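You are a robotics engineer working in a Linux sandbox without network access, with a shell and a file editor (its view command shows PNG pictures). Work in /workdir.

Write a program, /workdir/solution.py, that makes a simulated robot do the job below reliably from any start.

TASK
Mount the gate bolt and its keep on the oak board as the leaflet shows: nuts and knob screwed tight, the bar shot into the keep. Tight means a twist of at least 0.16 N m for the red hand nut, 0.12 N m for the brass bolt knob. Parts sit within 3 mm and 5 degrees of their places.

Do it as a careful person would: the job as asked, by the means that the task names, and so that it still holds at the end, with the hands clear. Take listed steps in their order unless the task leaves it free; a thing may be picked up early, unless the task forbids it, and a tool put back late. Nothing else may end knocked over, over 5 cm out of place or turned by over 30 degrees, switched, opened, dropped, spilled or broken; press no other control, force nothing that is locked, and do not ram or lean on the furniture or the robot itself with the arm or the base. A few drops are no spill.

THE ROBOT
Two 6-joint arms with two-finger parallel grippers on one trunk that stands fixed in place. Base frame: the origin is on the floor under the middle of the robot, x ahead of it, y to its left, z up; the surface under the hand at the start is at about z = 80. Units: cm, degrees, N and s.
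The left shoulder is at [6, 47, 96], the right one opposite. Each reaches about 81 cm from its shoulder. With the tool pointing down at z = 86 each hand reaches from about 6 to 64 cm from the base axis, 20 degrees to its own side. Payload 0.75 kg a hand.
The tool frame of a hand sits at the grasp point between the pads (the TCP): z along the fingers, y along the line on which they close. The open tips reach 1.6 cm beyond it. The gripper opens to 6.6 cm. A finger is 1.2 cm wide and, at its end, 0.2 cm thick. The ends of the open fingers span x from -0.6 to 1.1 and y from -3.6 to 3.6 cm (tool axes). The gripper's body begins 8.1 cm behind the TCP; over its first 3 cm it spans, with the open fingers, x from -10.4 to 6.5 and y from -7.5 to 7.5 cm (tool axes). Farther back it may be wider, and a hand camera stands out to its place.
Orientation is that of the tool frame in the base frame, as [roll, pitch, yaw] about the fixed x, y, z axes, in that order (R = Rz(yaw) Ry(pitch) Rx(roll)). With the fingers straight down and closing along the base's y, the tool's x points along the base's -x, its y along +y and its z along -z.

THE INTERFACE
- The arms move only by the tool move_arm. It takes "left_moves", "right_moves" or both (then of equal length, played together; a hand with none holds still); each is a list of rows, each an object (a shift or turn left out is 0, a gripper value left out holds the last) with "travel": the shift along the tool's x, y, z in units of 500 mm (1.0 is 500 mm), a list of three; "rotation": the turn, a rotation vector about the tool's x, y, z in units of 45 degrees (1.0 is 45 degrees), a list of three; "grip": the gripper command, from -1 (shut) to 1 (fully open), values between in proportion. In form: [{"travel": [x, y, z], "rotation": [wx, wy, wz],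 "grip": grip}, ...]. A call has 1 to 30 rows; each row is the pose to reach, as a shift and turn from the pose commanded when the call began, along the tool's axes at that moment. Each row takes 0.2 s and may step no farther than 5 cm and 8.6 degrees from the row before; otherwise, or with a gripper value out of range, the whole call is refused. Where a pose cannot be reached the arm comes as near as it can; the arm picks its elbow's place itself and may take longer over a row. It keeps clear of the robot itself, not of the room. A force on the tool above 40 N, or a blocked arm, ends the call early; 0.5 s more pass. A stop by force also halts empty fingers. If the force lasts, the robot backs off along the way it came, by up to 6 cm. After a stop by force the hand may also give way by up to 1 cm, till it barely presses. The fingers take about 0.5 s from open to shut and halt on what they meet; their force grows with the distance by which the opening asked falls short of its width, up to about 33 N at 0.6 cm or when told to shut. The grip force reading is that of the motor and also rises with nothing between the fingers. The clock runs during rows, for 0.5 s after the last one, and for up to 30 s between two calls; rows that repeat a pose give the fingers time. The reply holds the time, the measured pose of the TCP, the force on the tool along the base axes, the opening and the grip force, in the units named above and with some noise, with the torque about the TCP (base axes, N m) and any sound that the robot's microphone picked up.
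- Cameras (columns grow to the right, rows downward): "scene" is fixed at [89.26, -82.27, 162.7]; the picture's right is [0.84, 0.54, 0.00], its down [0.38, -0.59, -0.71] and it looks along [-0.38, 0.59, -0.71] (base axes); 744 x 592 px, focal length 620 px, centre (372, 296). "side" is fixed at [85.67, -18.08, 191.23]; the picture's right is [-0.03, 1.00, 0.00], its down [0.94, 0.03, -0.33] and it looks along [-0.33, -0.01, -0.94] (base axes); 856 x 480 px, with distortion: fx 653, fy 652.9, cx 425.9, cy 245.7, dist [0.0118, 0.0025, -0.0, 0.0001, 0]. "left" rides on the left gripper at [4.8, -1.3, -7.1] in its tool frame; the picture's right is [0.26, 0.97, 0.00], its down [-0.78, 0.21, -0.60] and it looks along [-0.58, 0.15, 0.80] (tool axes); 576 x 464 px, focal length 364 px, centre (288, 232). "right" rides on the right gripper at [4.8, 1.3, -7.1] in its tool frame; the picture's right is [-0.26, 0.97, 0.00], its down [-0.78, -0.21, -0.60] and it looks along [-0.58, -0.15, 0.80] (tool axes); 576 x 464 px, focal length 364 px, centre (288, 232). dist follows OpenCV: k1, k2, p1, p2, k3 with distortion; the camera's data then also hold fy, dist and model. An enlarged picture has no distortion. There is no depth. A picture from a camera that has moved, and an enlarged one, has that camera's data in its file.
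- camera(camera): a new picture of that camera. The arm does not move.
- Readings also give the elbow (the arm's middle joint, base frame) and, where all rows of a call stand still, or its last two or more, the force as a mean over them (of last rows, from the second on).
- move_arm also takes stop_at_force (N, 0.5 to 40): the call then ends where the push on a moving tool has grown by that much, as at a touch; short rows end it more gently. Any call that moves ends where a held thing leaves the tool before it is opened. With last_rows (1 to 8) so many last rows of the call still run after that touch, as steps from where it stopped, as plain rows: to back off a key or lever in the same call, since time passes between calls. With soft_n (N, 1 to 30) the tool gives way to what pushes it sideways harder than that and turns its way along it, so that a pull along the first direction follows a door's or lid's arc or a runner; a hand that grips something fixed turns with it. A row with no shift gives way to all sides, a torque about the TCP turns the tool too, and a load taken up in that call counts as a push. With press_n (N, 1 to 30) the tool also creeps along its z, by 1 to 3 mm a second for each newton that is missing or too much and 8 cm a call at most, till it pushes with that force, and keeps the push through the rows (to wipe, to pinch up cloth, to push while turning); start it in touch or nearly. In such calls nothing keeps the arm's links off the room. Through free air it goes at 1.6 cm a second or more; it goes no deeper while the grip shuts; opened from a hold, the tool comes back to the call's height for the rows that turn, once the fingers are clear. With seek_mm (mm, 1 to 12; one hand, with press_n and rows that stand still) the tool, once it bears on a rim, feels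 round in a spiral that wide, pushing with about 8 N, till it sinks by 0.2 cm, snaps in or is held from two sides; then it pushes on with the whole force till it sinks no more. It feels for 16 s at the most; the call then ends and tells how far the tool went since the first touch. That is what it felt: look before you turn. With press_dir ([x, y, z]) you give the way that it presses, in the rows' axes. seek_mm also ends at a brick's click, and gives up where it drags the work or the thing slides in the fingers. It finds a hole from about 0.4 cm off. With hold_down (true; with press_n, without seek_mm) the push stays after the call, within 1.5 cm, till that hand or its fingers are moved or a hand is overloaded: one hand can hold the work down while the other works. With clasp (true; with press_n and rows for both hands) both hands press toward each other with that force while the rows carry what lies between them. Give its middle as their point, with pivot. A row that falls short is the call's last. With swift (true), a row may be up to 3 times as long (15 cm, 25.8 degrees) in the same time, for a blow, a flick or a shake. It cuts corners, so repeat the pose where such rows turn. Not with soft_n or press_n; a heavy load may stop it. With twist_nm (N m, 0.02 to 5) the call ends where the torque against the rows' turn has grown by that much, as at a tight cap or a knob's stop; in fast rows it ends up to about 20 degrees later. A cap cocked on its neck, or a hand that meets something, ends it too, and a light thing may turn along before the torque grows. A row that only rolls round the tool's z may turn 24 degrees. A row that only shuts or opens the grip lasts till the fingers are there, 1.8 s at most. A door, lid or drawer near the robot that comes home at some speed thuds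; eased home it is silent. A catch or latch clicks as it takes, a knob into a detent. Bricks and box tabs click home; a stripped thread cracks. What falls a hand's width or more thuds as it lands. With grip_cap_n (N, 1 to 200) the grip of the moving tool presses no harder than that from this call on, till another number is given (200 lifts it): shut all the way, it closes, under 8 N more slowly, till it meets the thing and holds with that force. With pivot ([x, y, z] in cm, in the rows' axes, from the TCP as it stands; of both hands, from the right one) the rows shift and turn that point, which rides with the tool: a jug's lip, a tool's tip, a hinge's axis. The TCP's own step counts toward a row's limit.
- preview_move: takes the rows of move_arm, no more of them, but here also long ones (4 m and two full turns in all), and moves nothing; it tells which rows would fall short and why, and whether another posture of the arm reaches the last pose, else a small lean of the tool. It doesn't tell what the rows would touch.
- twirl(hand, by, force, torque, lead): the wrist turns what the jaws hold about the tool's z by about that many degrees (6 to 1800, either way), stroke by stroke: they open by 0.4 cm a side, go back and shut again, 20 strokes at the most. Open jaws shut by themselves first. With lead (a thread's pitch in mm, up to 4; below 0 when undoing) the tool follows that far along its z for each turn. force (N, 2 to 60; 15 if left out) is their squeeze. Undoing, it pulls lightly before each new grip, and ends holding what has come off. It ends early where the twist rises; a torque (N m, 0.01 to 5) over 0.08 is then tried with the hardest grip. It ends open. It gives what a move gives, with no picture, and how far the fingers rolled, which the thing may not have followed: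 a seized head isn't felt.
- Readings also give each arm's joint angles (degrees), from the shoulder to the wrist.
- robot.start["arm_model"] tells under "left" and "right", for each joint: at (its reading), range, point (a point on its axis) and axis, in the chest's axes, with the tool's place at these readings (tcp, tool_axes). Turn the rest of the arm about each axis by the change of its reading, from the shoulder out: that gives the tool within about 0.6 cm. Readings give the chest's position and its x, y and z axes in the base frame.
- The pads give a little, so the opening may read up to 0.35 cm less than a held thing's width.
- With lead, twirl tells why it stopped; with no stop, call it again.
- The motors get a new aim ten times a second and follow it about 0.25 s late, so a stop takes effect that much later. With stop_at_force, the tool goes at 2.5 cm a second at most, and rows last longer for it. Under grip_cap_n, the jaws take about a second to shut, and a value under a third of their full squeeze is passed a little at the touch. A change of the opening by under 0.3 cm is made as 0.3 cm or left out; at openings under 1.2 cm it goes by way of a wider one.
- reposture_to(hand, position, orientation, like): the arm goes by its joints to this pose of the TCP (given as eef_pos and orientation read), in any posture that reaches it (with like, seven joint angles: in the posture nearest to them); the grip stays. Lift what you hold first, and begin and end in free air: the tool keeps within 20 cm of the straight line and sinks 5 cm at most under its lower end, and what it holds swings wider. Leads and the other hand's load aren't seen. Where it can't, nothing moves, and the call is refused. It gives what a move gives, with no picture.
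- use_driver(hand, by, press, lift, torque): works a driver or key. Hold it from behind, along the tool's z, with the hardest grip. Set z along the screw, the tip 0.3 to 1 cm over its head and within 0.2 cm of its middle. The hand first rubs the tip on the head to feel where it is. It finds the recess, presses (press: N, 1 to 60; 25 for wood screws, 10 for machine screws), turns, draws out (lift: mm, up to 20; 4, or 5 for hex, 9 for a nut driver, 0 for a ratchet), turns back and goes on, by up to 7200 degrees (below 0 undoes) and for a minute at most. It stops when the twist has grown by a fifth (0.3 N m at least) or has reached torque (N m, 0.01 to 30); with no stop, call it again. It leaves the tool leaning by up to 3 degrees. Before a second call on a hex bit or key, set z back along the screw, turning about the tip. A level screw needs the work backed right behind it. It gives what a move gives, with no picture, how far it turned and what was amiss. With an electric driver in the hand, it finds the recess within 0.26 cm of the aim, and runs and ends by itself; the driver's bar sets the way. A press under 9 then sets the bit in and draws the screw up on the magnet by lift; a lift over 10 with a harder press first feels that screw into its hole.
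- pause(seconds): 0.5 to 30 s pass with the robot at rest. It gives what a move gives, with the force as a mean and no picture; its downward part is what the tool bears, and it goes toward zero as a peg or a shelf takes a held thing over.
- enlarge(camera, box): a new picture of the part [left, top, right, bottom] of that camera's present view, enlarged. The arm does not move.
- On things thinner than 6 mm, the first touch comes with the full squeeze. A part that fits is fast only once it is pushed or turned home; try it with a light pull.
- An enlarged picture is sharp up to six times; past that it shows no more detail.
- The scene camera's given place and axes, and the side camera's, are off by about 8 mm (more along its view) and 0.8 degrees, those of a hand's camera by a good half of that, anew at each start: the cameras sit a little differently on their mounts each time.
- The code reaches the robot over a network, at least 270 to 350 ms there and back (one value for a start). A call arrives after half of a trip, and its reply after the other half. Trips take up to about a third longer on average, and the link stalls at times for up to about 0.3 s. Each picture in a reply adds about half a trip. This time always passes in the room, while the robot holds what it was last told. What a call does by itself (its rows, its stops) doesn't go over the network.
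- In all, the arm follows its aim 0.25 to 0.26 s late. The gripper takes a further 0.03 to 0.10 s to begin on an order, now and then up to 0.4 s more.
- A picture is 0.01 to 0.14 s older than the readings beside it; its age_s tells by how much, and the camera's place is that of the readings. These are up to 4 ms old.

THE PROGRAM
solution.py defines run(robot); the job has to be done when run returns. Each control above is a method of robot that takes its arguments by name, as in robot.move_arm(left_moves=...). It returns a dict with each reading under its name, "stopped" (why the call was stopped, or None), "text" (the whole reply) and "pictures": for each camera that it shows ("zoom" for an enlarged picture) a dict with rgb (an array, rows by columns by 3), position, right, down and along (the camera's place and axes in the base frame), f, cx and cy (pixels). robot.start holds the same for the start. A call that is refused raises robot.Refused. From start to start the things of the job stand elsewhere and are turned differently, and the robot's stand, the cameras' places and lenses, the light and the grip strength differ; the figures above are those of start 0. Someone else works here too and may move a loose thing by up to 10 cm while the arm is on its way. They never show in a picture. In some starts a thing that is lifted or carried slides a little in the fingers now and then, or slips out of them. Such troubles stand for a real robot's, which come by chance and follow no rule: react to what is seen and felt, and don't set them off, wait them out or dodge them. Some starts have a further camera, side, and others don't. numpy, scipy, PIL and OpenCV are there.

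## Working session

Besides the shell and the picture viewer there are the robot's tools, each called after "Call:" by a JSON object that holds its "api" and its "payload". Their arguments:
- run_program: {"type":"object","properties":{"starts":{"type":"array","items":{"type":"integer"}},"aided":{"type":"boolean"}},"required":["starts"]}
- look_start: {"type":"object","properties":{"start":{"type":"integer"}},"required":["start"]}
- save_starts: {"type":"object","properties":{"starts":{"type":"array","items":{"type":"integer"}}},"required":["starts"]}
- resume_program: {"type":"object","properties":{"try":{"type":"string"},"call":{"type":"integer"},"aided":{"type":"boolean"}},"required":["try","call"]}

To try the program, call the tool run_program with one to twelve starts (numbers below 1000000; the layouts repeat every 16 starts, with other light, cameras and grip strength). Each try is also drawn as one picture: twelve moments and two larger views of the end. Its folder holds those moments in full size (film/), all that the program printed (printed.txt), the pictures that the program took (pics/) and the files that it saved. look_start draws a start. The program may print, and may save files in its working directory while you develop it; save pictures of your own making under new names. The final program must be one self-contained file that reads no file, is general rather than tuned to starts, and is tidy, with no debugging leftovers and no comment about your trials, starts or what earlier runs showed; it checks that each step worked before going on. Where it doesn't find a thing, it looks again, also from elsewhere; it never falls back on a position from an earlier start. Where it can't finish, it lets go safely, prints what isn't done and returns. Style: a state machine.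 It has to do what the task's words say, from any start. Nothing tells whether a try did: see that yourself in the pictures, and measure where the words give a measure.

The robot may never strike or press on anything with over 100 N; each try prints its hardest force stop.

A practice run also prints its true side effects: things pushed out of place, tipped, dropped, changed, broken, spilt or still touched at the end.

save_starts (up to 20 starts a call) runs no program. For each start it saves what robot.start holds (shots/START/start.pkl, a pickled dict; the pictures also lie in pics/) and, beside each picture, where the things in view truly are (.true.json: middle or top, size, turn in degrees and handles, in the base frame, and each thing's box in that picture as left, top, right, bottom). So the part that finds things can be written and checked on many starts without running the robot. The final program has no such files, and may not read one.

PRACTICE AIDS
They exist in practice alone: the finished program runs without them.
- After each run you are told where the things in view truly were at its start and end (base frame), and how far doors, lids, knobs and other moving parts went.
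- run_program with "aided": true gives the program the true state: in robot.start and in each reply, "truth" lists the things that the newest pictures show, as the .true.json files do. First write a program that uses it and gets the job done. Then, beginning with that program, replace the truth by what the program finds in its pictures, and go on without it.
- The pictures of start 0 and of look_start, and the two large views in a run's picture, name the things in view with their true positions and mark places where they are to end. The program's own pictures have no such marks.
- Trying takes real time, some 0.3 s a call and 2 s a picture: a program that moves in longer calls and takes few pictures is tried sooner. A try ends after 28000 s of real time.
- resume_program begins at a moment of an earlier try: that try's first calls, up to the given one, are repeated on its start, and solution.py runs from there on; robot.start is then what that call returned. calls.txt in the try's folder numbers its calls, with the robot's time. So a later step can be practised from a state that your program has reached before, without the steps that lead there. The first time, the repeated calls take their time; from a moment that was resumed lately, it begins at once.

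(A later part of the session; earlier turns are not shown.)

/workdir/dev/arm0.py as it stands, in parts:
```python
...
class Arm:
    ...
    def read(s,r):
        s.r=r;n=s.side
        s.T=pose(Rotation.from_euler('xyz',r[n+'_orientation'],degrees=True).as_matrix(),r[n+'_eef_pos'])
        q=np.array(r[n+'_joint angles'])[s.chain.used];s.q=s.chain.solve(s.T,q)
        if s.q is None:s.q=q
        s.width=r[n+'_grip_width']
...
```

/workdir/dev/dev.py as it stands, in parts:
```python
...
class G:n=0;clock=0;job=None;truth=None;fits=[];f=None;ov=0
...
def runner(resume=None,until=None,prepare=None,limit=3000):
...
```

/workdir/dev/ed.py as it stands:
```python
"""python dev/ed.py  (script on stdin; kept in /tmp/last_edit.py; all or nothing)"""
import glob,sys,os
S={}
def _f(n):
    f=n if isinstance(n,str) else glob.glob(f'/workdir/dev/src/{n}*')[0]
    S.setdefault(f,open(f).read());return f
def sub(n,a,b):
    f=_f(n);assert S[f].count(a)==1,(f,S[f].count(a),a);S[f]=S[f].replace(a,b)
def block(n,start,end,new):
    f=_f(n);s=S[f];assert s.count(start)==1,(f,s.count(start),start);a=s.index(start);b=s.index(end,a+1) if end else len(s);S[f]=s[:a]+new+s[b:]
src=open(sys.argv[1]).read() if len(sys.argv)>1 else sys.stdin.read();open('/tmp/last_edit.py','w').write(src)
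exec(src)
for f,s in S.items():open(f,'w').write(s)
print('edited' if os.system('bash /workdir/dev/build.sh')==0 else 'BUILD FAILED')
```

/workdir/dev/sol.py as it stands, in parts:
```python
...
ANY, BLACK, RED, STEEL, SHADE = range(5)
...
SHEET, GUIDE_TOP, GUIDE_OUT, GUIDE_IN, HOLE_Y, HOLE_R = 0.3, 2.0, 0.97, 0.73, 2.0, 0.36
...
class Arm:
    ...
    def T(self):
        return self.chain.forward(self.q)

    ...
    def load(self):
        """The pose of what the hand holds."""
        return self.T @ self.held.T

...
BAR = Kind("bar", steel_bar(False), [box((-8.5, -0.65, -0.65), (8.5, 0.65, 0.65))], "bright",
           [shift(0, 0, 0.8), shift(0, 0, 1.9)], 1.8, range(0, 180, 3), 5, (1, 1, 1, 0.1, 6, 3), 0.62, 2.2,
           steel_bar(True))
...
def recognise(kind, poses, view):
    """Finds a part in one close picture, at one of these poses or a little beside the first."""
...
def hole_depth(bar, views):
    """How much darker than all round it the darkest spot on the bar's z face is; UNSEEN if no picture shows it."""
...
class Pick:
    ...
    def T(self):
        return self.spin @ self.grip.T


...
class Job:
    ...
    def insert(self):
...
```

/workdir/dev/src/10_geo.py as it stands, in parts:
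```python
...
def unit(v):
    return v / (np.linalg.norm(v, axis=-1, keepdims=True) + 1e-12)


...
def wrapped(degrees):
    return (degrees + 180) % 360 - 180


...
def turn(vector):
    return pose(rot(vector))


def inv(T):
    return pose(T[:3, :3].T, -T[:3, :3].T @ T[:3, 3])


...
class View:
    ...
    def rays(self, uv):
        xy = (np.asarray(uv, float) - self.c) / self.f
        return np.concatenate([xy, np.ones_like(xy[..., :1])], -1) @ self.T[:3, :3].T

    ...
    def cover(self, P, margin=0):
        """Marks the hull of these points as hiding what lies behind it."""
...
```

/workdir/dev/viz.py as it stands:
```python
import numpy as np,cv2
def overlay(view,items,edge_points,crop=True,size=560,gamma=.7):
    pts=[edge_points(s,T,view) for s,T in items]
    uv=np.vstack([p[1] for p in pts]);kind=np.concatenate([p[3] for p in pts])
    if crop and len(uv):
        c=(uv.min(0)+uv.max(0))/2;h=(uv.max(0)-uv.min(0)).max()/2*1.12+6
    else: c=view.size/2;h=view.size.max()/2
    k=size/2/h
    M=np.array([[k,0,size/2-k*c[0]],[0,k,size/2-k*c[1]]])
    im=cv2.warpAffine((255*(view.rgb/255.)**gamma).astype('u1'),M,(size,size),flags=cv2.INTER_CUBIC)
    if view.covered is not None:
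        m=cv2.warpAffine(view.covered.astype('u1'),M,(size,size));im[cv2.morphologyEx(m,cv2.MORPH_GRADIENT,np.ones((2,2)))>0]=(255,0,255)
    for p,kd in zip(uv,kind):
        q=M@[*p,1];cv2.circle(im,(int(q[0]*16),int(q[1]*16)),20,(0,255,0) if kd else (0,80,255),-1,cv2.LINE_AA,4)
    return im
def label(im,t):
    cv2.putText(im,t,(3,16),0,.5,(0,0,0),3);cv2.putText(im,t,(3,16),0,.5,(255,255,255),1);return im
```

```bash
cd /workdir; cat > dev/lint.py <<'E'
import ast, builtins, sys, re
src = open(sys.argv[1] if len(sys.argv) > 1 else '/workdir/dev/sol.py').read()
tree = ast.parse(src)
defined = set(dir(builtins))
top = set()
for n in ast.walk(tree):
    if isinstance(n, (ast.FunctionDef, ast.ClassDef)): defined.add(n.name)
    elif isinstance(n, ast.Name) and isinstance(n.ctx, ast.Store): defined.add(n.id)
    elif isinstance(n, ast.arg): defined.add(n.arg)
    elif isinstance(n, ast.alias): defined.add((n.asname or n.name).split('.')[0])
    elif isinstance(n, ast.ExceptHandler) and n.name: defined.add(n.name)
for n in ast.walk(tree):
    if isinstance(n, ast.Name) and isinstance(n.ctx, ast.Load) and n.id not in defined: print('undefined', n.id, n.lineno)
words = re.findall(r'[A-Za-z_]\w*', src)
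from collections import Counter
c = Counter(words)
for n in ast.walk(tree):
    if isinstance(n, (ast.FunctionDef, ast.ClassDef)) and c[n.name] < 2 and not n.name.startswith('__') and c[n.name.upper()] < 2: print('unused def', n.name)
    if isinstance(n, ast.Name) and isinstance(n.ctx, ast.Store) and c[n.id] < 2: print('unused name', n.id, n.lineno)
    if isinstance(n, ast.alias) and c[(n.asname or n.name).split('.')[0]] < 2: print('unused import', n.name)
for i, l in enumerate(src.split('\n'), 1):
    if len(l) > 120: print('long', i)
E
python dev/lint.py; cd dev; python -c "import sol; print('ok')"; cat src/50_find.py
```

```text
unused def wrapped
unused def on_level
unused name SHADE 164
unused name HOLE_Y 292
ok


# ---------------------------------------------------------------- finding things

def box(lo, hi, T=np.eye(4)):
    """A box as the pose of its middle and its half sizes."""
    return T @ shift(np.add(lo, hi) / 2), np.subtract(hi, lo) / 2


def rod(radius, lo, hi):
    return box((-radius, -radius, lo), (radius, radius, hi))


BOX_CORNERS = np.array(list(itertools.product((-1, 1), repeat=3)))
ROD_CORNERS = np.array([rot(yaw * Z) @ [1.03, 0, z] for yaw in range(0, 360, 30) for z in (-1, 1)])


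def corners(boxes, T=np.eye(4), signs=BOX_CORNERS):
    return np.vstack([apply(T @ middle, signs * half) for middle, half in boxes])


def fitting_boxes(half, guides):
    return [box((-half, -2.9, 0), (half, 2.9, SHEET))] + [
        box((x - 1, -GUIDE_OUT, 0), (x + 1, GUIDE_OUT, GUIDE_TOP)) for x in guides]


@dataclass(eq=False)
class Kind:
    """What a thing looks like, and how it is searched for."""
    name: str
    shape: Shape
    boxes: list
    colour: str
    rests: list  # the poses in which it may lie on a level, the usual one first
    height: float  # at which its outline is seen from above
    yaws: range
    scale: float  # of the search, in points a cm
    sigma: tuple
    sure: float  # the share of its edges that has to be found
    weight: float = 0.0
    detailed: Shape = None  # its shape once it is known which way up it is

    def __post_init__(self):
        self.detailed = self.detailed or self.shape


ABOUT = [np.eye(4), turn(180 * Z)]
OAK = Kind("oak board", oak_board(), [box((-10.5, -5, -OAK_TOP), (10.5, 5, 0))], "pale",
           [shift(0, 0, OAK_TOP) @ T for T in ABOUT], OAK_TOP, range(0, 180, 4), 3, (1, 1, 0.3, 0.3, 0.3, 3), 0.5)
TRAY = Kind("parts board", parts_board(),
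            [box((-16.5, -8.5, -0.9), (16.5, 8.5, 0))] + [box(*stand) for stand in TRAY_STANDS], "pale",
            [shift(0, 0, 0.9) @ T for T in ABOUT], 0.9, range(0, 180, 3), 2, (1, 1, 0.01, 0.01, 0.01, 3), 0.45)
LEAFLET = Kind("leaflet", leaflet(),
               [box((-21, 0, 0), (21, 0.4, LEAFLET_PANEL), pose(LEAFLET_SLOPE, (0, -9.65, 0))),
                box((-21, -9.65, 0), (21, 9.65, 0.3))], "bright",
               [np.eye(4)], 0.2, range(-120, -59, 4), 1.5, (3, 3, 0.1, 0.2, 0.2, 4), 0.55)
PLATE = Kind("bolt plate", fitting(6.5, (-5, 5), ((-1, 2), (1, -2))), fitting_boxes(6.5, (-5, 5)), "black",
             [shift(0, 0, 1.1), shift(0, 0, 0.2)], 1.5, range(0, 180, 6), 4, (1, 1, 1, 9, 9, 4), 0.62, 2.1)
KEEP = Kind("keep", fitting(1.5, (0,), ((0, 2), (0, -2))), fitting_boxes(1.5, (0,)), "black",
            [shift(0, 0, 0.9), shift(0, 0, 0.1)], 1.3, range(0, 180, 10), 5, (1, 1, 1, 12, 12, 6), 0.62, 0.6)
BAR = Kind("bar", steel_bar(False), [box((-8.5, -0.65, -0.65), (8.5, 0.65, 0.65))], "bright",
           [shift(0, 0, 0.8), shift(0, 0, 1.9)], 1.8, range(0, 180, 3), 5, (1, 1, 1, 0.1, 6, 3), 0.62, 2.2,
           steel_bar(True))
NUT = Kind("nut", hand_nut(), [rod(0.65, 0, 1.8), rod(1.19, 1.8, 2.8)], "red",
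           [shift(0, 0, 0.4), shift(0, 0, 3.2) @ turn(180 * X)]
           + [turn(yaw * Z) @ shift(-1.7, 0, 1.0) @ turn(73 * Y) for yaw in range(0, 360, 45)],
           2.4, range(1), 5, (1, 1, 1, 5, 0.2, 0.01), 0.6)
KNOB = Kind("knob", knob(), [rod(0.3, 0, 0.7), rod(0.55, 0.7, 3.2), rod(1.25, 3.2, 4.7)], "brass",
            [shift(-3, 0, 1.3) @ turn(90 * Y), shift(-3, 0, 0.7) @ turn(76 * Y)], 1.3, range(0, 360, 10), 6,
            (0.6, 1, 1, 6, 2, 0.01), 0.37, 0.7)
KNOB_ON_HEAD = replace(KNOB, boxes=KNOB.boxes[:2], rests=[shift(0, 0, 4.8) @ turn(180 * X)], height=4.1,
                       yaws=range(1), sigma=(1, 1, 0.4, 2, 2, 0.01))


@dataclass(eq=False)
class Thing:
    kind: Kind
    T: np.ndarray

    @property
    def corners(self):
        return corners(self.kind.boxes, self.T)

    @property
    def middle(self):
        return (self.corners.min(0) + self.corners.max(0)) / 2

    @property
    def boxes(self):
        return [(self.T @ middle, half) for middle, half in self.kind.boxes]


CLOSE_SPANS = 0.5, 0.35, 0.25, 0.16, 0.1


def edge_field(image):
    """Edges as vectors of twice their angle, so that it doesn't count which side is the brighter one."""
    g = cv2.Sobel(image, -1, 1, 0) + 1j * cv2.Sobel(image, -1, 0, 1)
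    return (g * g).reshape(*image.shape[:2], -1).sum(2)


def colour_map(view, colour):
    """How well each pixel of a picture matches a named colour; light is judged against the wood in it."""
    if not view.colours:
        R, G, B = np.moveaxis(cv2.GaussianBlur(view.rgb.astype("f4"), (0, 0), 0.7), 2, 0)
        warm, red = (R - B) / (R + B + 20), ramp((R - G) / (R + G + 20), 0.22, 0.32) * ramp(B / (G + 1), 0.6, 0.8)
        light, grey = G / np.median(np.r_[G[warm > 0.25], 150]), ramp(np.abs(warm), 0.2, 0.1)
        golden = cv2.erode(ramp(warm, 0.12, 0.22) * ramp(G / (R + 1), 0.55, 0.65), np.ones((3, 3)))
        glinting = ramp(np.sqrt(np.abs(edge_field(np.log(G + 40)))), 0.2, 0.9)
        maps = dict(black=grey * ramp(light, 1.1, 0.7), bright=grey * ramp(light, 0.55, 0.8), red=red,
                    pale=ramp(warm, 0.12, 0.18) * ramp(warm, 0.4, 0.32), brass=golden * glinting,
                    table=ramp(warm, 0.2, 0.3) * (1 - red))
        view.colours = {name: (255 * value).astype("u1") for name, value in maps.items()}
    return view.colours[colour]


def plan_view(views, colour, grid):
    """The colour and the edges of all pictures on one level grid; steep, near pictures count most."""
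    total, shade, edges = np.full(grid.shape[:2], 1e-3), 0, 0
    for view in views:
        uv = np.clip(view.project(grid), -5, 5000).astype("f4")
        height = view.T[2, 3] - grid[0, 0, 2]
        weight = (height / np.linalg.norm(grid - view.T[:3, 3], axis=2)) ** 8 * (30 / height) ** 2
        weight *= cv2.erode(view.shows(grid).astype("u1"), np.ones((3, 3)))
        field = edge_field(np.log(view.sample(uv) + 60))
        total, edges = total + weight, edges + weight * field / (np.abs(field) + 0.6)
        shade = shade + weight * cv2.remap(colour_map(view, colour), uv, None, cv2.INTER_LINEAR) / 255
    return (shade / total).astype("f4"), edges / total


def footprint(boxes, T, scale, margin=1.5):
    """The boxes at that pose as seen from above: a square mask round the origin."""
    half = int((np.linalg.norm(corners(boxes, T)[:, :2], axis=1).max() + margin) * scale)
    mask = np.zeros((2 * half + 1,) * 2, "u1")
    for part in boxes:
        outline = corners([part], T)[:, :2] * scale + half
        cv2.fillConvexPoly(mask, cv2.convexHull((16 * outline).astype("i4")), 255, cv2.LINE_AA, 4)
    return cv2.erode(mask, np.ones((2, 2))).astype("f4") / 255


def under(boxes, grid, margin):
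    """Which points of a level grid lie under or over these boxes."""
    mask = np.zeros(grid.shape[:2], "u1")
    scale = 1 / (grid[0, 1, 0] - grid[0, 0, 0])
    for middle, half in boxes:
        outline = (corners([(middle, half + margin)])[:, :2] - grid[0, 0, :2]) * scale
        cv2.fillConvexPoly(mask, cv2.convexHull((16 * outline).astype("i4")), 1, shift=4)
    return mask > 0


def likely_places(kind, views, region, level, count, taken=()):
    """Where a thing's outline best matches the view from above: poses on that level, with their scores."""
    grid = level_grid(*region, level + kind.height, kind.scale)
    shade, edges = plan_view(views, kind.colour, grid)
    scores = []
    for yaw in kind.yaws:
        body = footprint(kind.boxes, turn(yaw * Z) @ kind.rests[0], kind.scale)
        rim = cv2.dilate(body, np.ones((2 * int(max(2, kind.scale)) + 1,) * 2)) - body
        outline = edge_field(cv2.GaussianBlur(body, (0, 0), 0.6))
        outline /= np.abs(outline).sum()
        layers = (shade, body / body.sum() - 0.7 * rim / rim.sum()), (edges.real, outline.real), (
            edges.imag, outline.imag)
        scores.append(sum(cv2.filter2D(image.astype("f4"), -1, pattern, borderType=cv2.BORDER_CONSTANT)
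                          for image, pattern in layers))
    score, best = np.max(scores, 0), np.argmax(scores, 0)
    score[under(taken, grid, 0.1)] = -1
    places = []
    for _ in range(count):
        at = np.unravel_index(score.argmax(), score.shape)
        if score[at] > 0.3:
            places.append((pose(rot(kind.yaws[best[at]] * Z), (*grid[at][:2], level)), score[at]))
        score[np.linalg.norm(grid - grid[at], axis=2) < 2.0] = -1
    return places


def examine(kind, T, views, shape=None):
    """Fits a thing to the pictures that show it best; its share is judged in each of them by itself."""
    P = corners(kind.boxes, T)
    worth = [view.shows(P).mean() ** 2 * view.f / np.linalg.norm(P.mean(0) - view.T[:3, 3]) ** 2 for view in views]
    sights = [(shape or kind.shape, views[i]) for i in np.argsort(worth)[::-1][:4] if worth[i] > 0.2 * max(worth)]
    T, _ = fit(sights, T, kind.sigma, np.array([1.0, 0.7, 0.5, 0.35, 0.25]) * kind.sigma[1])
    shares = [fit([sight], T, np.minimum(kind.sigma, [0.2] * 3 + [1] * 3), (0.3, 0.2))[1] for sight in sights]
    return T, np.mean(shares or [0])


def identify(kind, poses, views):
    """The best fit from these starting poses; the first of them has the benefit of the doubt."""
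    tries = [examine(kind, T, views) for T in poses]
    return tries[np.argmax([share - 0.03 * bool(i) for i, (_, share) in enumerate(tries)])]


def fit_close(kind, views, T, sigma, spans, frame=np.eye(4)):
    """Fits a part to close pictures. These may show only one end of the bar, so it is fitted from several starts
    along its length, with and without its hole, and the fit that accounts for the most edges counts."""
    def from_start(shape, x):
        A, share = fit([(shape, view) for view in views], T @ shift(x, 0, 0), sigma, spans, frame=frame)
        return (A, share), (share - 0.45) * sum(edge_points(shape, A, view)[4].sum() for view in views) - abs(x)

    starts = itertools.product((BAR.shape, BAR.detailed), 0.8 * np.arange(-3, 4)) if kind is BAR else [(kind.shape, 0)]
    return surest(itertools.starmap(from_start, starts))[0]


def recognise(kind, poses, view):
    """Finds a part in one close picture, at one of these poses or a little beside the first."""
    T, share = identify(kind, poses, [view])
    if share < kind.sure:
        beside = [shift(way * axis) @ poses[0] for axis in view.T[:3, :2].T for way in (-1.2, 1.2)]
        other, its_share = identify(kind, beside, [view])
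        T, share = (other, its_share) if its_share > share + 0.08 else (T, share)
    return fit_close(BAR, [view], T, BAR.sigma, CLOSE_SPANS[:4]) if kind is BAR else (T, share)


def search(kind, views, region, level, taken=(), count=3):
    """Poses in which a thing may lie in a region, each with a measure of how well the pictures bear it out."""
    found = []
    for place, score in likely_places(kind, views, region, level, count, taken):
        T, share = identify(kind, [place @ rest for rest in kind.rests], views)
        if share > kind.sure:
            found.append((T, score + share))
    return found


UNSEEN = 0.15


def hole_depth(bar, views):
    """How much darker than all round it the darkest spot on the bar's z face is; UNSEEN if no picture shows it."""
    face = np.stack([*np.meshgrid(np.linspace(-3, 3, 61), np.linspace(-0.7, 0.7, 15)), np.full((15, 61), 0.65)], -1)
    middle, ring = apply(bar, face[7, 20:41]), [np.round(5 * rot(a * Z)[0, :2]).astype(int) for a in range(0, 360, 45)]
    dips, weights = [UNSEEN], [1.0]
    for view in views:
        to_eye = view.T[:3, 3] - middle[10]
        size = unit(to_eye) @ bar[:3, 2] * view.f / np.linalg.norm(to_eye)
        if size > 3 and view.shows(middle).all():
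            P = apply(fit([(BAR.shape, view)], bar, (0.01, 0.3, 0.3, 0.1, 1, 1), (0.4, 0.25))[0], face)
            light = cv2.blur(view.sample(view.project(P))[..., 1], (2, 2)) + 10
            rim = np.min([np.roll(light, step, (0, 1)) for step in ring], 0)
            dips.append(((1 - light / rim) * view.shows(P))[5:10, 5:-5].max())
            weights.append(min(size, 12) ** 2 / 9)
    return np.average(dips, weights=weights)


def hole_up(bar, views):
    """The bar's pose, rolled so that its z comes out of the face with the hole."""
    return max((bar @ turn(90 * quarter * X) for quarter in range(4)), key=lambda T: hole_depth(T, views))


class Bench:
    """What is known about the things on the table."""

    def __init__(self):
        self.oak = self.tray = self.leaflet = None
        self.loose, self.mounted = [], {}  # mounted: name -> Thing with its pose on the oak board
        self.home = None  # where the oak board is to stay
        self.refuted = []  # parts as they seemed to lie where a close look then showed none
        self.grid = level_grid((14, -50), (70, 54), TABLE, 2)
        self.table, self.front = np.zeros(self.grid.shape[:2], bool), 14.0

    def on_oak(self, name):
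        return Thing(self.mounted[name].kind, self.oak.T @ self.mounted[name].T)

    def way_home(self):
        return (self.home - self.oak.T[:3, 3]) * [1, 1, 0]

    def things(self, but=None):
        """All things but one, which may also be given by its name on the oak board."""
        free = [thing for thing in (self.oak, self.tray, self.leaflet, *self.loose) if thing and thing is not but]
        return free + [self.on_oak(name) for name in self.mounted if name != but]

    def boxes(self, but=None):
        return [part for thing in self.things(but) for part in thing.boxes]

    def ground(self, but=None):
        """For each point of the grid, how high over the table a part would rest; where none may, far higher."""
        height = np.where(self.table | under([] if but is None else but.boxes, self.grid, 1.5), 0, 9).astype("f4")
        if self.tray:
            height[under(self.tray.boxes[:1], self.grid, 1.0)] = 0
            height[under(self.tray.boxes[:1], self.grid, 0.0)] = 0.9
            height[under(self.tray.boxes[1:], self.grid, 0.1)] = 1.75
        for thing in self.things(but):
            if thing is not self.tray:
                height[under(thing.boxes, self.grid, 1.3)] = 9
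        height[self.grid[..., 0] < self.front + 2] = 9
        return height

    def clutter(self):
        """Boxes round what else stands on the table, of which nothing is known but that it isn't wood."""
        strange = ~self.table & ~under(self.boxes(), self.grid, 2.5) & (self.grid[..., 0] > self.front + 2)
        outlines, _ = cv2.findContours(strange.astype("u1"), cv2.RETR_EXTERNAL, cv2.CHAIN_APPROX_SIMPLE)
        rectangles = [cv2.minAreaRect(outline) for outline in outlines if cv2.contourArea(outline) > 12]
        return [(pose(rot(yaw * Z), self.grid[0, 0] + [x / 2, y / 2, 0]), np.array([a / 4, b / 4, 3.5]))
                for (x, y), (a, b), yaw in rectangles]

    def assembly(self, but=None, marks=None):
        """The shape of the oak board with what is mounted on it; one part may be left in only to hide the rest."""
        parts = {name: (thing.kind.detailed, thing.T) for name, thing in self.mounted.items()}
        screens = [parts.pop(but)] if but in parts else []
        return Group([(OAK.shape, np.eye(4)), *parts.values()], screens, marks)

    def fit_part(self, name, kind, T, views, sigma, spans):
        """Fits a part that the oak board and the other parts on it partly hide."""
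        screens = [(shape, inv(T) @ self.oak.T @ place) for shape, place in self.assembly(name).members]
        return fit([(Group([(kind.detailed, np.eye(4))], screens), view) for view in views], T, sigma, spans)

    def refit(self, name, views, sigma, spans):
        """Measures anew where on the oak board a mounted part is; returns the share of its edges that were found."""
        part = self.mounted[name]
        T, share = self.fit_part(name, part.kind, self.oak.T @ part.T, views, sigma, spans)
        if share > 0.8 * part.kind.sure:
            part.T = inv(self.oak.T) @ T
        return share

    def survey(self, views, wanted):
        """Finds the boards, the leaflet and the loose parts of the wanted kinds; returns what it missed."""
        wood = plan_view(views, "table", self.grid)[0] > 0.6
        self.front = self.grid[0, np.argmax(wood[40:-40].mean(0) > 0.5), 0]
        self.table = cv2.morphologyEx(wood.astype("u1"), cv2.MORPH_CLOSE, np.ones((2, 2))) > 0
        region = (self.front - 3, -50), (70, 54)
        T = self.find_oak(views, region)
        if T is None:
            return [OAK]
        self.home = T[:3, 3] + (self.way_home() if self.oak else 0)
        self.oak = Thing(OAK, T)
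        T, _ = surest(search(TRAY, views, region, TABLE))
        self.tray = self.tray if T is None else Thing(TRAY, T)
        T, _ = surest(search(LEAFLET, views, ((self.front - 1, -90), (75, 90)), TABLE, count=4))
        self.leaflet = self.leaflet if T is None else Thing(LEAFLET, T)
        self.loose, missed = [], []
        for kind in wanted:
            thing = self.find(kind, views, region)
            if thing:
                self.loose.append(thing)
            else:
                missed.append(kind)
        return missed

    def find_oak(self, views, region):
        """The oak board's pose: by its own outline, by the plate on it, or where it was last seen."""
        poses = [place @ rest for place, _ in likely_places(OAK, views, region, TABLE, 3) for rest in OAK.rests]
        if PLATE.name in self.mounted:
            poses += [place @ spin @ shift(-PLATE_X, 0, 0) for spin in ABOUT
                      for place, _ in likely_places(PLATE, views, region, TABLE + OAK_TOP, 1)]
        finds = [examine(OAK, T, views, self.assembly()) for T in poses]
        if self.oak:
            T, share = examine(OAK, self.oak.T, views, self.assembly())
            finds.append((T, share + 0.12 * (np.linalg.norm(difference(T, self.oak.T)[:2]) < 1)))
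        T, share = surest(finds)
        return T if share > OAK.sure else None

    def find(self, kind, views, region):
        """A loose part that is not yet known: on the table, or else on the oak board."""
        known = [thing for thing in self.things() if thing.kind not in (OAK, TRAY, LEAFLET)]
        taken = [part for thing in known if thing.kind.colour == kind.colour for part in thing.boxes]
        beside, near = self.oak.boxes + (self.leaflet.boxes if self.leaflet else []), self.oak.corners[:, :2]
        searches = [(kind, region, TABLE, taken + beside),
                    (kind, (near.min(0) - 4, near.max(0) + 4), TABLE + OAK_TOP, taken)]
        found = []
        for looks, *where in searches + [(KNOB_ON_HEAD, region, TABLE, beside)] * (kind is KNOB):
            for T, merit in search(looks, views, *where, 2 if kind is NUT else 4):
                errors = [np.linalg.norm(T[:2, 3] - thing.T[:2, 3]) for thing in self.refuted if thing.kind is kind]
                found.append((T, merit - 0.15 * np.sum(np.less(errors, 2))))
            if surest(found)[1] > (1.05 if kind is KNOB else 0):
                break
        T, _ = surest(found)
        return None if T is None else Thing(kind, hole_up(T, views) if kind is BAR else levelled(kind, T))

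    def rested(self, kind, T, view):
        """A loose part's pose. Pictures tell little of how far away the shiny knob is, so it is moved along the
        line of sight until its head lies on the table or on the parts board."""
        if kind is KNOB:
            head, lowest = apply(T, 3.9 * Z), corners([rod(1.2, 3.5, 4.5)], T, ROD_CORNERS)[:, 2].min()
            low, high = (max([TABLE] + [middle[2, 3] + half[2] for middle, half in self.tray.boxes
                                        if (np.abs(apply(inv(middle), head)) < half + margin)[:2].all()])
                         for margin in (-0.7, 0.7)) if self.tray else (TABLE, TABLE + 2)
            rise, sight = np.clip(lowest, low - 0.2, high + 0.5) - lowest, head - view.T[:3, 3]
            T = shift(sight * rise / sight[2]) @ T if abs(rise) < 1.2 else T
        return levelled(kind, T)
```

```bash
cd /workdir; cat dev/dev.py; cat dev/st.sh
```

```text
"""development wrapper: trace, overlays, snapshots"""
import sys,os,pickle,time,traceback,io
sys.path.insert(0,'/workdir/dev')
import cv2;cv2.setNumThreads(1)
import sol,numpy as np
from sol import *
from viz import overlay,label
np.set_printoptions(precision=2,suppress=True,linewidth=200)
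class G:n=0;clock=0;job=None;truth=None;fits=[];f=None;ov=0
def log(*a):G.f.write(f'[{G.n} {G.clock:.0f}s] '+' '.join(str(x) for x in a)+'\n');G.f.flush()
class Rob:
    def __init__(s,robot):s.robot=robot;s.start=robot.start;s.Refused=robot.Refused;s.calls=open('moves.txt','w')
    def __getattr__(s,name):
        def call(**kw):
            try:r=getattr(s.robot,name)(**kw)
            except s.Refused as e:log('REFUSED',e);raise
            G.n+=1;G.clock=r.get('clock',G.clock)
            if r.get('truth'):G.truth=r['truth']
            if r.get('stopped'):log('STOP',r['stopped'])
            if name=='move_arm':
                sd='left' if 'left_moves' in kw else 'right';t=r['text']
                s.calls.write(f"{G.n} {G.clock} {sd[0]} rows{len(kw[sd+'_moves'])} p{r[sd+'_eef_pos']} F{r[sd+'_ft_force']} M{r[sd+'_moment']} w{r[sd+'_grip_width']} f{r[sd+'_finger_force']}\n");s.calls.flush()
                for l in t.split('\n'):
                    if any(w in l.lower() for w in('sound','heard','thud','crack','click','short','itself')):log('TEXT',l[:200])
            return r
        return call
REG={}
for k in (OAK,TRAY,LEAFLET,PLATE,KEEP,BAR,NUT,KNOB):REG['k'+k.name]=k
for s in STEPS:REG['s'+s.name]=s
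def snap(job):
    ids={id(v):k for k,v in REG.items()}
    class P(pickle.Pickler):
        def persistent_id(s,o):
            if isinstance(o,Rob):return 'robot'
            if isinstance(o,np.ndarray) and o.ndim==3 and o.dtype=='u1':return 'rgb'
            return ids.get(id(o))
    for a in job.hands.arms:a.reply={k:v for k,v in a.reply.items() if k not in('pictures','truth')}
    import gzip
    with gzip.open(f'snap/{G.n}.pkl.gz','wb',1) as f:P(f).dump(job)
def unsnap(path,robot):
    import gzip
    class U(pickle.Unpickler):
        def persistent_load(s,k):return robot if k=='robot' else None if k=='rgb' else REG[k]
    return U(gzip.open(path,'rb')).load()
FIT=sol.fit
def fit_(sights,T,*a,**k):
    r=FIT(sights,T,*a,**k)
    if G.fits is not None:G.fits.append((sights,r,T))
    return r
sol.fit=fit_
def show(name,best=False):
    if not G.fits:return ''
    sights,(T,share),T0=max(G.fits,key=lambda f:f[1][1]) if best else G.fits[-1]
    try:
        im=np.hstack([overlay(v,[(s,T)],edge_points,crop=False,size=480) for s,v in sights[-2:]])
        cv2.imwrite(f'ov/{G.n:04d}_{name}.jpg',label(im,f'{G.n} {name} {share:.2f}')[...,::-1],[1,82])
    except Exception as e:log('ov fail',e)
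    d=inv(T0)@T
    return f'share {share:.2f} d{d[:3,3]} {rotvec(d[:3,:3])}'
def wrap(owner,name,after,fits=False):
    f=getattr(owner,name)
    def g(*a,**k):
        if fits:G.fits=[]
        r='FAIL'
        try:r=f(*a,**k);return r
        finally:
            try:log(name,after(a,k,r))
            except Exception as e:log(name,'log fail',repr(e))
            if fits:G.fits=None
    setattr(owner,name,g)
def brief(T):return f'{T[:3,3]} z{T[:3,2]} yaw{angle_about(Z,X,T[:3,0]):.1f}'
SO=Hands.sight_oak
def sight_oak_(h,arm,points,but=None,*a,**k):
    T0=h.bench.oak.T;v=SO(h,arm,points,but,*a,**k)
    if G.job.state not in(State.SCREW,) or G.job.strokes<1:
        os.makedirs('dump',exist_ok=True)
        pickle.dump(dict(T0=T0,T=h.bench.oak.T,points=points,but=but,state=G.job.state.name,step=G.job.step.name,mounted={n:(t.kind.name,t.T) for n,t in h.bench.mounted.items()},
            views=[(cv2.imencode('.jpg',x.rgb,[1,96])[1],x.T,x.f,x.c,np.packbits(x.covered)) for x in v]),open(f'dump/{G.n}.pkl','wb'))
    return v
Hands.sight_oak=sight_oak_
wrap(Hands,'align_scene',lambda a,k,r:show('scene',True)+f' {sorted(round(float(f[1][1]),2) for f in G.fits)}',True)
def watch_log(a,k,r):
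    F=G.fits;G.fits=F[:2];s=show('sceneoak',True);G.fits=F[2:];return s+' | '+show('scenebar',True)+f' {[round(float(f[1][1]),2) for f in G.fits]} rel '+brief(inv(a[0].bench.oak.T)@a[1].load)
wrap(Hands,'watch_bar',watch_log,True)
wrap(Hands,'is_fast',lambda a,k,r:f'{r}')
wrap(Hands,'sight_move',lambda a,k,r:f'{r} of {a[3]} shares {[round(float(f[1][1]),2) for f in G.fits]}'+show('move',True)[:0],True)
wrap(Hands,'is_down',lambda a,k,r:f'{r} {difference(a[1].load,a[2])}')
wrap(Job,'feed',lambda a,k,r:f'{r} gate {a[2]:.2f} x {a[0].bar_x(a[1]):.2f}')
wrap(Hands,'sight_oak',lambda a,k,r:show('oak',True)+' '+brief(a[0].bench.oak.T),True)
wrap(Hands,'sight_marks',lambda a,k,r:' | '.join(f'{f[1][1]:.2f} {(inv(f[2])@f[1][0]@shift(np.mean(a[2],0)))[:2,3]-np.mean(a[2],0)[:2]} {rotvec((inv(f[2])@f[1][0])[:3,:3])[2]:.2f}' for f in G.fits)+show('marks',True)[:0],True)
wrap(Hands,'sight_held',lambda a,k,r:show('held',True)+f' w{a[1].width} nominal {a[1].held.T[:3,3]}',True)
wrap(Hands,'grasp',lambda a,k,r:show('grasp')+f' w{a[1].width}',True)
wrap(Bench,'refit',lambda a,k,r:a[1]+' '+show('refit')+' '+brief(a[0].mounted[a[1]].T),True)
wrap(Hands,'close_in',lambda a,k,r:f'miss {a[1].miss(a[2],PAD)} w{a[1].width}')
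wrap(Hands,'wind',lambda a,k,r:f'{r} {a[3]:.0f} twist {a[1].twist:.3f} q5 {a[1].q[5]:.0f}')
wrap(Hands,'lower',lambda a,k,r:f'{r if r=="FAIL" else round(r,2)} part-goal {difference(a[1].T@a[1].held.T,a[2])} entry {a[3]}')
wrap(Hands,'travel',lambda a,k,r:f'{a[1].side} to {a[2][:3,3]} lean {angle(a[2][:3,2],-Z):.0f} miss {a[1].miss(a[2])[:3]} q {a[1].q.round()}')
wrap(Arm,'settle',lambda a,k,r:f'{r}' if r=='FAIL' else f'{r:.3f} miss {a[0].miss(a[1],a[2])}')
wrap(Planner,'fetch',lambda a,k,r:r and f'{r.arm.side} {r.grip.use} cost {r.cost:.1f} thing {brief(r.thing.T)} spot {None if r.spot is None else r.spot[:3,3]}')
def bench_log(a,k,r):
    B=a[0];return f'missed {[m.name for m in r]} oak {B.oak and brief(B.oak.T)} '+' '.join(f'\n      {t.kind.name} {brief(t.T)}' for t in B.loose)
wrap(Bench,'survey',bench_log)
wrap(sol,'measure_joints',lambda a,k,r:f'{r} {[x.offsets for x in a[0]]}')
FOL=Arm.follow
def follow_(a,path,learn=True,*x,**k):
    q0=a.q;r=FOL(a,path,learn,*x,**k)
    with open('lead.txt','a') as f:f.write(' '.join(f'{x:.4f}' for x in np.r_[G.n,a.sign,learn and not r,a.held.kind.weight if a.held else 0,a.aim-a.read,a.heading,path[-1]-q0,path[-1]-a.q,a.chain.slopes(a.q)[2],a.q,len(path)])+'\n')
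    return r
Arm.follow=follow_
IDF=sol.identify
def identify_(kind,poses,views):
    if len(views)>1:return IDF(kind,poses,views)
    T,share=IDF(kind,poses,views);G.fits=[([(kind.shape,views[0])],(T,share),poses[0])];log('identify',kind.name,show('first'));G.fits=None;return T,share
sol.identify=identify_
def runner(resume=None,until=None,prepare=None,limit=3000):
    def run(robot):
        G.f=open('trace.txt','w');G.fits=None;os.makedirs('snap',exist_ok=True);os.makedirs('ov',exist_ok=True);R=Rob(robot)
        if resume:G.n=resume[1];job=unsnap(f'/workdir/runs/{resume[0]}/snap/{resume[1]}.pkl.gz',R)
        else:job=Job(R)
        G.job=job;job.bench.__dict__.setdefault('refuted',[])
        for a in job.hands.arms:
            if resume:a.astray=True
        if resume and not hasattr(job.hands,'scene'):job.hands.robot=R;job.hands.scene=View(R.camera(camera='scene')['pictures']['scene'])
        if prepare:prepare(job,R)
        P=print
        def pr(*a):
            log('PRINT',*a)
            if not str(a[0]).endswith(': done'):P(f'[{G.n}]',*a)
        sol.print=pr
        try:
            while job.state is not State.DONE and G.clock<limit:
                if until and until(job):break
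                log('=====',job.state.name,job.step.name,f'cpu {time.process_time():.0f}')
                if G.n and job.state not in(State.SCREW,):snap(job)
                job.advance()
        except Exception:log(traceback.format_exc());P(traceback.format_exc()[-700:])
        import resource
        P(f'end {G.clock:.0f}s todo {len(job.todo)} cpu {time.process_time():.0f} rss {resource.getrusage(0).ru_maxrss//1024}')
    return run
#!/bin/bash
grep "=====\|PRINT" /workdir/runs/$1/trace.txt | grep -v "= SCREW\|= PLAN\|: done" | sed 's/===== //g; s/ cpu [0-9]*//g;s/PRINT/!!/;s/; the commanded.*//' | tr '\n' ';'; echo
```

```bash
cd /workdir; grep -n "def wrapped" -A4 dev/src/*.py; grep -n "def on_level" -A6 dev/src/*.py; grep -n "SHADE\|HOLE_Y" dev/src/*.py; grep -n "wrapped\|on_level" dev/*.py | grep -v sol.py | head; cat dev/bartest2.py | head -40
```

```text
dev/src/10_geo.py:43:def wrapped(degrees):
dev/src/10_geo.py-44-    return (degrees + 180) % 360 - 180
dev/src/10_geo.py-45-
dev/src/10_geo.py-46-
dev/src/10_geo.py-47-def ramp(x, low, high):
dev/src/10_geo.py:144:    def on_level(self, uv, z):
dev/src/10_geo.py-145-        d = self.rays(uv)
dev/src/10_geo.py-146-        return self.T[:3, 3] + d * ((z - self.T[2, 3]) / np.minimum(d[..., 2:], -1e-3))
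dev/src/10_geo.py-147-
dev/src/10_geo.py-148-    def cover(self, P, margin=0):
dev/src/10_geo.py-149-        """Marks the hull of these points as hiding what lies behind it."""
dev/src/10_geo.py-150-        P = np.asarray(P, float)
dev/src/20_shape.py:6:ANY, BLACK, RED, STEEL, SHADE = range(5)
dev/src/20_shape.py:134:SHEET, GUIDE_TOP, GUIDE_OUT, GUIDE_IN, HOLE_Y, HOLE_R = 0.3, 2.0, 0.97, 0.73, 2.0, 0.36
dev/geo.py:57:    def on_level(self, uv, z):
from bartest import *
ims=[]
for d in D:
    if d['state']!='INSERT':continue
    v=d['views'][0];v.T=d['mount'];H=d['held'];last=gripped(BAR,H);frame=inv(H)@shift(PAD)
    out=f"{d['run']} {d['n']} {d['side'][0]}"
    nose=8.5*X*np.sign(1)
    for sig in ((0.3,0.015,0.03,0.05,0.7,0.3),(0.3,0.015,0.1,0.05,1.5,0.3),(0.5,0.015,0.3,0.05,3,0.3)):
        res=[]
        for x in (0,-.7,.7,-1.4,1.4):
            A,share=fit([(BAR.detailed,v)],last@shift(x,0,0),sig,CLOSE_SPANS,frame=frame)
            res.append((A,(share-0.45)*edge_points(BAR.detailed,A,v)[4].sum()-0.7*abs(x),share))
        A,_,s=max(res,key=lambda r:r[1]);E=inv(H)@A
        far=-np.sign(H[0,0])*8.5*X
        out+=f" | {s:.2f} x{E[0,3]:5.2f} z{E[2,3]:5.2f} t{rotvec(E[:3,:3])[1]:5.1f} far{apply(E,far)[2]:5.2f}"
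    feeds=[l for l in open(f"runs/{d['run']}/trace.txt") if 'watch_bar' in l and int(l[1:].split()[0])>d['n']]
    k=[i for i,l in enumerate(feeds) if (m:=l.split('rel [')[-1].split()[0]) and float(m)>-15.8]
    print(out,'tries',(k[0]+1)//2 if k else None)
    ims.append(label(overlay(v,[(BAR.detailed,A)],edge_points,crop=False,size=330),f"{d['run'][1:3]}_{d['run'][9:]} {d['n']} {s:.2f}"))
sheet(ims,5)
```

```bash
cd /workdir; sed -n 1,20p dev/src/20_shape.py; sed -n 128,140p dev/src/20_shape.py; grep -n "rays" dev/src/*.py; cat dev/bartest.py; ls -la /tmp/bardata.pkl
```

```text
# ---------------------------------------------------------------- shapes, and fitting them to pictures

# A material is told from its surroundings by one mix of R, G and B that is higher inside it.
ANY, BLACK, RED, STEEL, SHADE = range(5)
SIGHT_LINE = np.r_[0.1:1:0.1, 1:4.5:0.2][:, None]
MIX = np.array([[0, 0, 0], [-1, 0, 0.6], [1, -2, 1], [-0.35, 0, 1], [-0.6, -0.3, 0]], float)


class Shape:
    """The edges of a rigid thing, with enough of its volume to tell which of them a camera sees."""

    def __init__(self, step, inner=0.4, graze=0.0):
        """inner is the weight of edges within the outline. An edge counts as hidden if the line of sight to it
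        clears the body by less than the share graze of the distance."""
        self.step, self.rows, self.limbs, self.boxes, self.rounds = step, [], [], [], []
        self.inner, self.margin = inner, 0.03 - graze * SIGHT_LINE

    def edge(self, a, b, n1, n2, kind=ANY, smooth=False, weight=1.0, face=False):
def rounded(a, b, r):
    turn = np.radians([0, 30, 60, 90])
    return [((a - r) * sx + r * np.cos(t + k * np.pi / 2), (b - r) * sy + r * np.sin(t + k * np.pi / 2))
            for k, (sx, sy) in enumerate([(1, 1), (-1, 1), (-1, -1), (1, -1)]) for t in turn]


SHEET, GUIDE_TOP, GUIDE_OUT, GUIDE_IN, HOLE_Y, HOLE_R = 0.3, 2.0, 0.97, 0.73, 2.0, 0.36


def fitting(half, guides, holes):
    """The bolt plate or the keep: a sheet with holes, under square guides that run along x."""
    s = Shape(0.25)
    s.prism(rounded(half, 2.9, 0.4), 0, SHEET, BLACK, weights=(0.7, 1.0))
dev/src/10_geo.py:140:    def rays(self, uv):
dev/src/10_geo.py:145:        d = self.rays(uv)
dev/src/40_calib.py:33:    """Spots on the table seen in two pictures: the two pictures' numbers and the two rays."""
dev/src/40_calib.py:41:        rays = (np.c_[xy, np.full(len(xy), TABLE)] - view.T[:3, 3]) @ view.T[:3, :3]
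dev/src/40_calib.py:42:        found.append((xy, rays / rays[:, 2:], codes))
dev/src/40_calib.py:45:        (xy1, rays1, codes1), (xy2, rays2, codes2) = found[i], found[j]
dev/src/40_calib.py:54:                matches += [(i, j, *rays1[a[k]], *rays2[b[k]]) for k in agree[::1 + len(agree) // 30]]
import sys;sys.path.insert(0,'/workdir/dev')
from raw import *
G.fits=None
D=pickle.load(open('/tmp/bardata.pkl','rb'))
def hole_in(bar,view):
    x,y=np.meshgrid(np.linspace(-3.5,3.5,71),np.linspace(-0.7,0.7,15))
    face=apply(bar,np.stack([x,y,np.full(x.shape,0.65)],-1))
    light=cv2.blur(view.sample(view.project(face))[...,1],(2,2))+10
    rim=np.min([np.roll(light,np.round(5*rot(a*Z)[0,:2]).astype(int),(0,1)) for a in range(0,360,45)],0)
    c=((1-light/rim)*view.shows(face))[5:10,5:-5]
    i=np.unravel_index(c.argmax(),c.shape)
    return c[i],x[0,5+i[1]]
def along(T,views,sigma,spans,shape=BAR.shape):
    res=[]
    for x in (0,-1,1,-2,2):
        A,share=fit([(shape,v) for v in views],T@shift(x,0,0),sigma,spans)
        w=sum(edge_points(shape,A,v)[4].sum() for v in views)
        res.append((A,(share-0.45)*w-0.7*abs(x),share,x))
    return res
if __name__=='__main__':
    ims=[]
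    for d in D:
        if d['state']=='INSERT':continue
        v=d['views'][d['state']=='HAND_OVER'];T=d['T']
        if d['state']=='HAND_OVER':T=max((T@turn(r*X) for r in (0,90,180,270)),key=lambda A:A[:3,2]@unit(v.T[:3,3]-A[:3,3]))
        T1,s1=examine(BAR,T,[v])
        res=along(T,[v],BAR.sigma,[1,.7,.5,.35,.25]);T2,_,s2,x=max(res,key=lambda r:r[1])
        T2=max((T2@turn(r*X) for r in (0,90,180,270)),key=lambda A:A[:3,2]@unit(v.T[:3,3]-A[:3,3]))
        c,hx=hole_in(T2,v)
        print(d['run'],d['n'],d['state'][0],f'old {s1:.2f} {(inv(T)@T1)[:3,3]} new {s2:.2f} x{x} {(inv(T)@T2)[:3,3]} hole old {hole_depth(T1,[v]):.2f} new {c:.2f} at {hx:.1f}')
        ims.append(label(overlay(v,[(BAR.detailed,T2)],edge_points,crop=False,size=250),f"{d['run'][1:3]}_{d['run'][9:]} {d['n']} {c:.2f}"))
    sheet(ims,8)
-rw-r--r-- 1 agent agent 87749497 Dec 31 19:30 /tmp/bardata.pkl
```

```bash
cd /workdir; sed -n 112,158p dev/src/10_geo.py; grep -n "MIX\[" dev/src/*.py; grep -n "\.rays\|on_level\|wrapped" dev/*.py | grep -v "^dev/sol.py" | cut -c1-100
```

```text
        self.rgb = picture["rgb"]
        self.given = pose(squared_up([picture[k] for k in ("right", "down", "along")]), picture["position"])
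        self.T = self.given
        self.f, self.c = picture["f"], np.array([picture["cx"], picture["cy"]]) - 0.5
        self.size = np.array(self.rgb.shape[1::-1])
        self.covered = np.zeros(self.rgb.shape[:2], bool)
        self.colours = {}

    def sample(self, uv, blur=0.7):
        """The picture's colours at a grid of points, blurred by that many pixels."""
        low = np.clip(uv.min((0, 1)) - 3 * blur - 2, 0, self.size - 2).astype(int)
        high = np.clip(uv.max((0, 1)) + 3 * blur + 3, low + 2, self.size).astype(int)
        patch = cv2.GaussianBlur(self.rgb[low[1]:high[1], low[0]:high[0]].astype("f4"), (0, 0), blur)
        return cv2.remap(patch, (uv - low).astype("f4"), None, cv2.INTER_LINEAR, borderMode=cv2.BORDER_REPLICATE)

    def depth(self, P):
        return (np.asarray(P, float) - self.T[:3, 3]) @ self.T[:3, 2]

    def project(self, P):
        Q = (np.asarray(P, float) - self.T[:3, 3]) @ self.T[:3, :3]
        return Q[..., :2] / np.maximum(Q[..., 2:], 1e-3) * self.f + self.c

    def shows(self, P):
        uv = self.project(P)
        ij = np.clip(np.round(uv), 0, self.size - 1).astype(int)
        within = (self.depth(P) > 2) & (uv > 2).all(-1) & (uv < self.size - 3).all(-1)
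        return within & ~self.covered[ij[..., 1], ij[..., 0]]

    def rays(self, uv):
        xy = (np.asarray(uv, float) - self.c) / self.f
        return np.concatenate([xy, np.ones_like(xy[..., :1])], -1) @ self.T[:3, :3].T

    def on_level(self, uv, z):
        d = self.rays(uv)
        return self.T[:3, 3] + d * ((z - self.T[2, 3]) / np.minimum(d[..., 2:], -1e-3))

    def cover(self, P, margin=0):
        """Marks the hull of these points as hiding what lies behind it."""
        P = np.asarray(P, float)
        uv = self.project(P[self.depth(P) > 0.5])
        if len(uv) > 2:
            mask = np.zeros(self.covered.shape, "u1")
            hull = cv2.convexHull(np.clip(uv, -20000, 20000).astype("i4"))
            cv2.fillConvexPoly(mask, hull, 1)
            if margin >= 1:
                cv2.polylines(mask, [hull], True, 1, int(2 * margin))
            self.covered |= mask > 0
dev/src/20_shape.py:244:    strength = np.where(kind[:, None] == ANY, plain, -np.einsum("nsc,nc->ns", change, MIX[kind])) / level
dev/geo.py:57:    def on_level(self, uv, z):
dev/geo.py:58:        d = self.rays(uv)
```

```bash
cd /workdir; python dev/ed.py <<'E'
sub(10,'''def wrapped(degrees):
    return (degrees + 180) % 360 - 180


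''','')
block(10,'    def rays(self, uv):','    def cover(self, P, margin=0):','')
sub(20,'ANY, BLACK, RED, STEEL, SHADE = range(5)','ANY, BLACK, RED, STEEL = range(4)')
sub(20,', [-0.35, 0, 1], [-0.6, -0.3, 0]], float)',', [-0.35, 0, 1]], float)')
sub(20,'GUIDE_IN, HOLE_Y, HOLE_R = 0.3, 2.0, 0.97, 0.73, 2.0, 0.36','GUIDE_IN, HOLE_R = 0.3, 2.0, 0.97, 0.73, 0.36')
E
python dev/lint.py; sed -n 130,146p dev/src/10_geo.py
cat > /tmp/t1.py <<'E'
import sys;sys.path.insert(0,'/workdir/dev')
from raw import *
import time
G.fits=None
D=pickle.load(open('/tmp/bardata.pkl','rb'))
import dev
dev.log=lambda *a:None
sol.identify=dev.IDF
ims=[]
for d in D:
    if d['state']=='INSERT':continue
    v=d['views'][d['state']=='HAND_OVER'];T=d['T']
    t=time.time();A,s=sol.recognise(BAR,[T],v)
    A2=max((A@turn(r*X) for r in (0,90,180,270)),key=lambda A:A[:3,2]@unit(v.T[:3,3]-A[:3,3]))
    print(d['run'],d['n'],d['state'][0],f'{s:.2f}',(inv(T)@A)[:3,3],f'hole {hole_depth(A2,[v]):.2f} {time.time()-t:.1f}s')
E
python /tmp/t1.py 2>&1 | tail -50
```

```text
edited
    def shows(self, P):
        uv = self.project(P)
        ij = np.clip(np.round(uv), 0, self.size - 1).astype(int)
        within = (self.depth(P) > 2) & (uv > 2).all(-1) & (uv < self.size - 3).all(-1)
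        return within & ~self.covered[ij[..., 1], ij[..., 0]]

    def cover(self, P, margin=0):
        """Marks the hull of these points as hiding what lies behind it."""
        P = np.asarray(P, float)
        uv = self.project(P[self.depth(P) > 0.5])
        if len(uv) > 2:
            mask = np.zeros(self.covered.shape, "u1")
            hull = cv2.convexHull(np.clip(uv, -20000, 20000).astype("i4"))
            cv2.fillConvexPoly(mask, hull, 1)
            if margin >= 1:
                cv2.polylines(mask, [hull], True, 1, int(2 * margin))
            self.covered |= mask > 0
037_start49 525 P 0.81 [-0.2  -0.16  0.1 ] hole 0.51 0.2s
037_start49 587 P 0.85 [-0.31  0.21  0.13] hole 0.53 0.2s
037_start50 684 P 0.81 [-0.4   0.16 -0.11] hole 0.01 0.2s
037_start50 705 P 0.76 [ 0.6   1.68 -0.79] hole 0.01 0.2s
037_start50 709 P 0.84 [-0.3  -1.34  0.25] hole 0.15 0.2s
037_start50 711 P 0.80 [ 0.   -0.05  0.01] hole 0.15 0.2s
037_start50 722 H 0.81 [ 0.21 -0.66  0.59] hole 0.46 0.2s
037_start51 729 P 0.84 [-0.18  0.01  0.37] hole 0.68 0.2s
037_start51 747 P 0.75 [-0.27 -0.2   0.3 ] hole 0.49 0.1s
037_start54 589 P 0.70 [ 0.96  0.38 -0.91] hole 0.58 0.2s
037_start54 593 P 0.78 [-1.07 -0.13  0.63] hole 0.51 0.2s
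037_start57 562 P 0.94 [0.08 0.29 0.07] hole 0.15 0.2s
037_start58 640 P 0.72 [ 1.02  0.22 -1.01] hole 0.65 0.2s
037_start58 644 P 0.74 [-0.48 -0.04  0.24] hole 0.65 0.2s
037_start58 700 P 0.74 [ 0.97  0.24 -0.96] hole 0.68 0.2s
037_start58 702 P 0.73 [-0.22  0.01  0.01] hole 0.64 0.2s
038_start48 608 P 0.93 [ 0.03  0.28 -0.26] hole 0.72 0.2s
038_start53 554 P 0.86 [0.3  0.13 0.12] hole 0.51 0.2s
038_start55 583 P 0.93 [ 0.12  0.05 -0.29] hole -0.04 0.2s
038_start55 602 P 0.76 [-1.01 -0.36 -0.37] hole 0.00 0.2s
038_start55 617 H 0.69 [ 0.28 -0.2   0.78] hole 0.02 0.2s
038_start55 699 P 0.87 [-0.31 -0.26  0.34] hole 0.60 0.1s
038_start59 668 P 0.82 [0.07 0.58 0.28] hole 0.01 0.2s
038_start59 681 H 0.66 [ 0.3  -0.77  0.04] hole 0.58 0.3s
038_start59 737 P 0.84 [-0.17  0.29  0.1 ] hole 0.01 0.2s
038_start59 752 H 0.68 [-0.1   0.12  0.1 ] hole 0.55 0.2s
038_start60 990 P 0.90 [0.33 0.44 0.23] hole 0.67 0.2s
038_start61 462 P 0.87 [-0.29  0.04 -0.53] hole 0.67 0.2s
038_start61 482 P 0.80 [-0.26  0.02 -0.17] hole 0.22 0.2s
038_start61 566 P 0.71 [-0.   -0.13  0.05] hole 0.51 0.2s
038_start62 571 P 0.82 [-0.78 -0.   -0.81] hole 0.70 0.2s
038_start62 591 P 0.78 [-0.06  0.87 -1.48] hole 0.01 0.2s
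038_start62 594 P 0.84 [2.54 0.29 0.05] hole 0.15 0.2s
038_start62 611 P 0.87 [ 3.67 -0.29 -0.39] hole 0.01 0.2s
038_start62 614 P 0.84 [ 1.27 -0.14 -0.04] hole 0.01 0.2s
038_start62 626 H 0.71 [ 1.36 -0.    0.27] hole 0.02 0.3s
038_start63 506 P 0.89 [ 0.04  0.31 -0.03] hole 0.63 0.2s
```

```bash
cd /workdir; cat > solution.py <<'E'
import sys;sys.path.insert(0,'/workdir/dev')
from dev import *
run=runner(until=lambda job:job.setbacks>=4,limit=3400)
E
```

```text
(no output)
```

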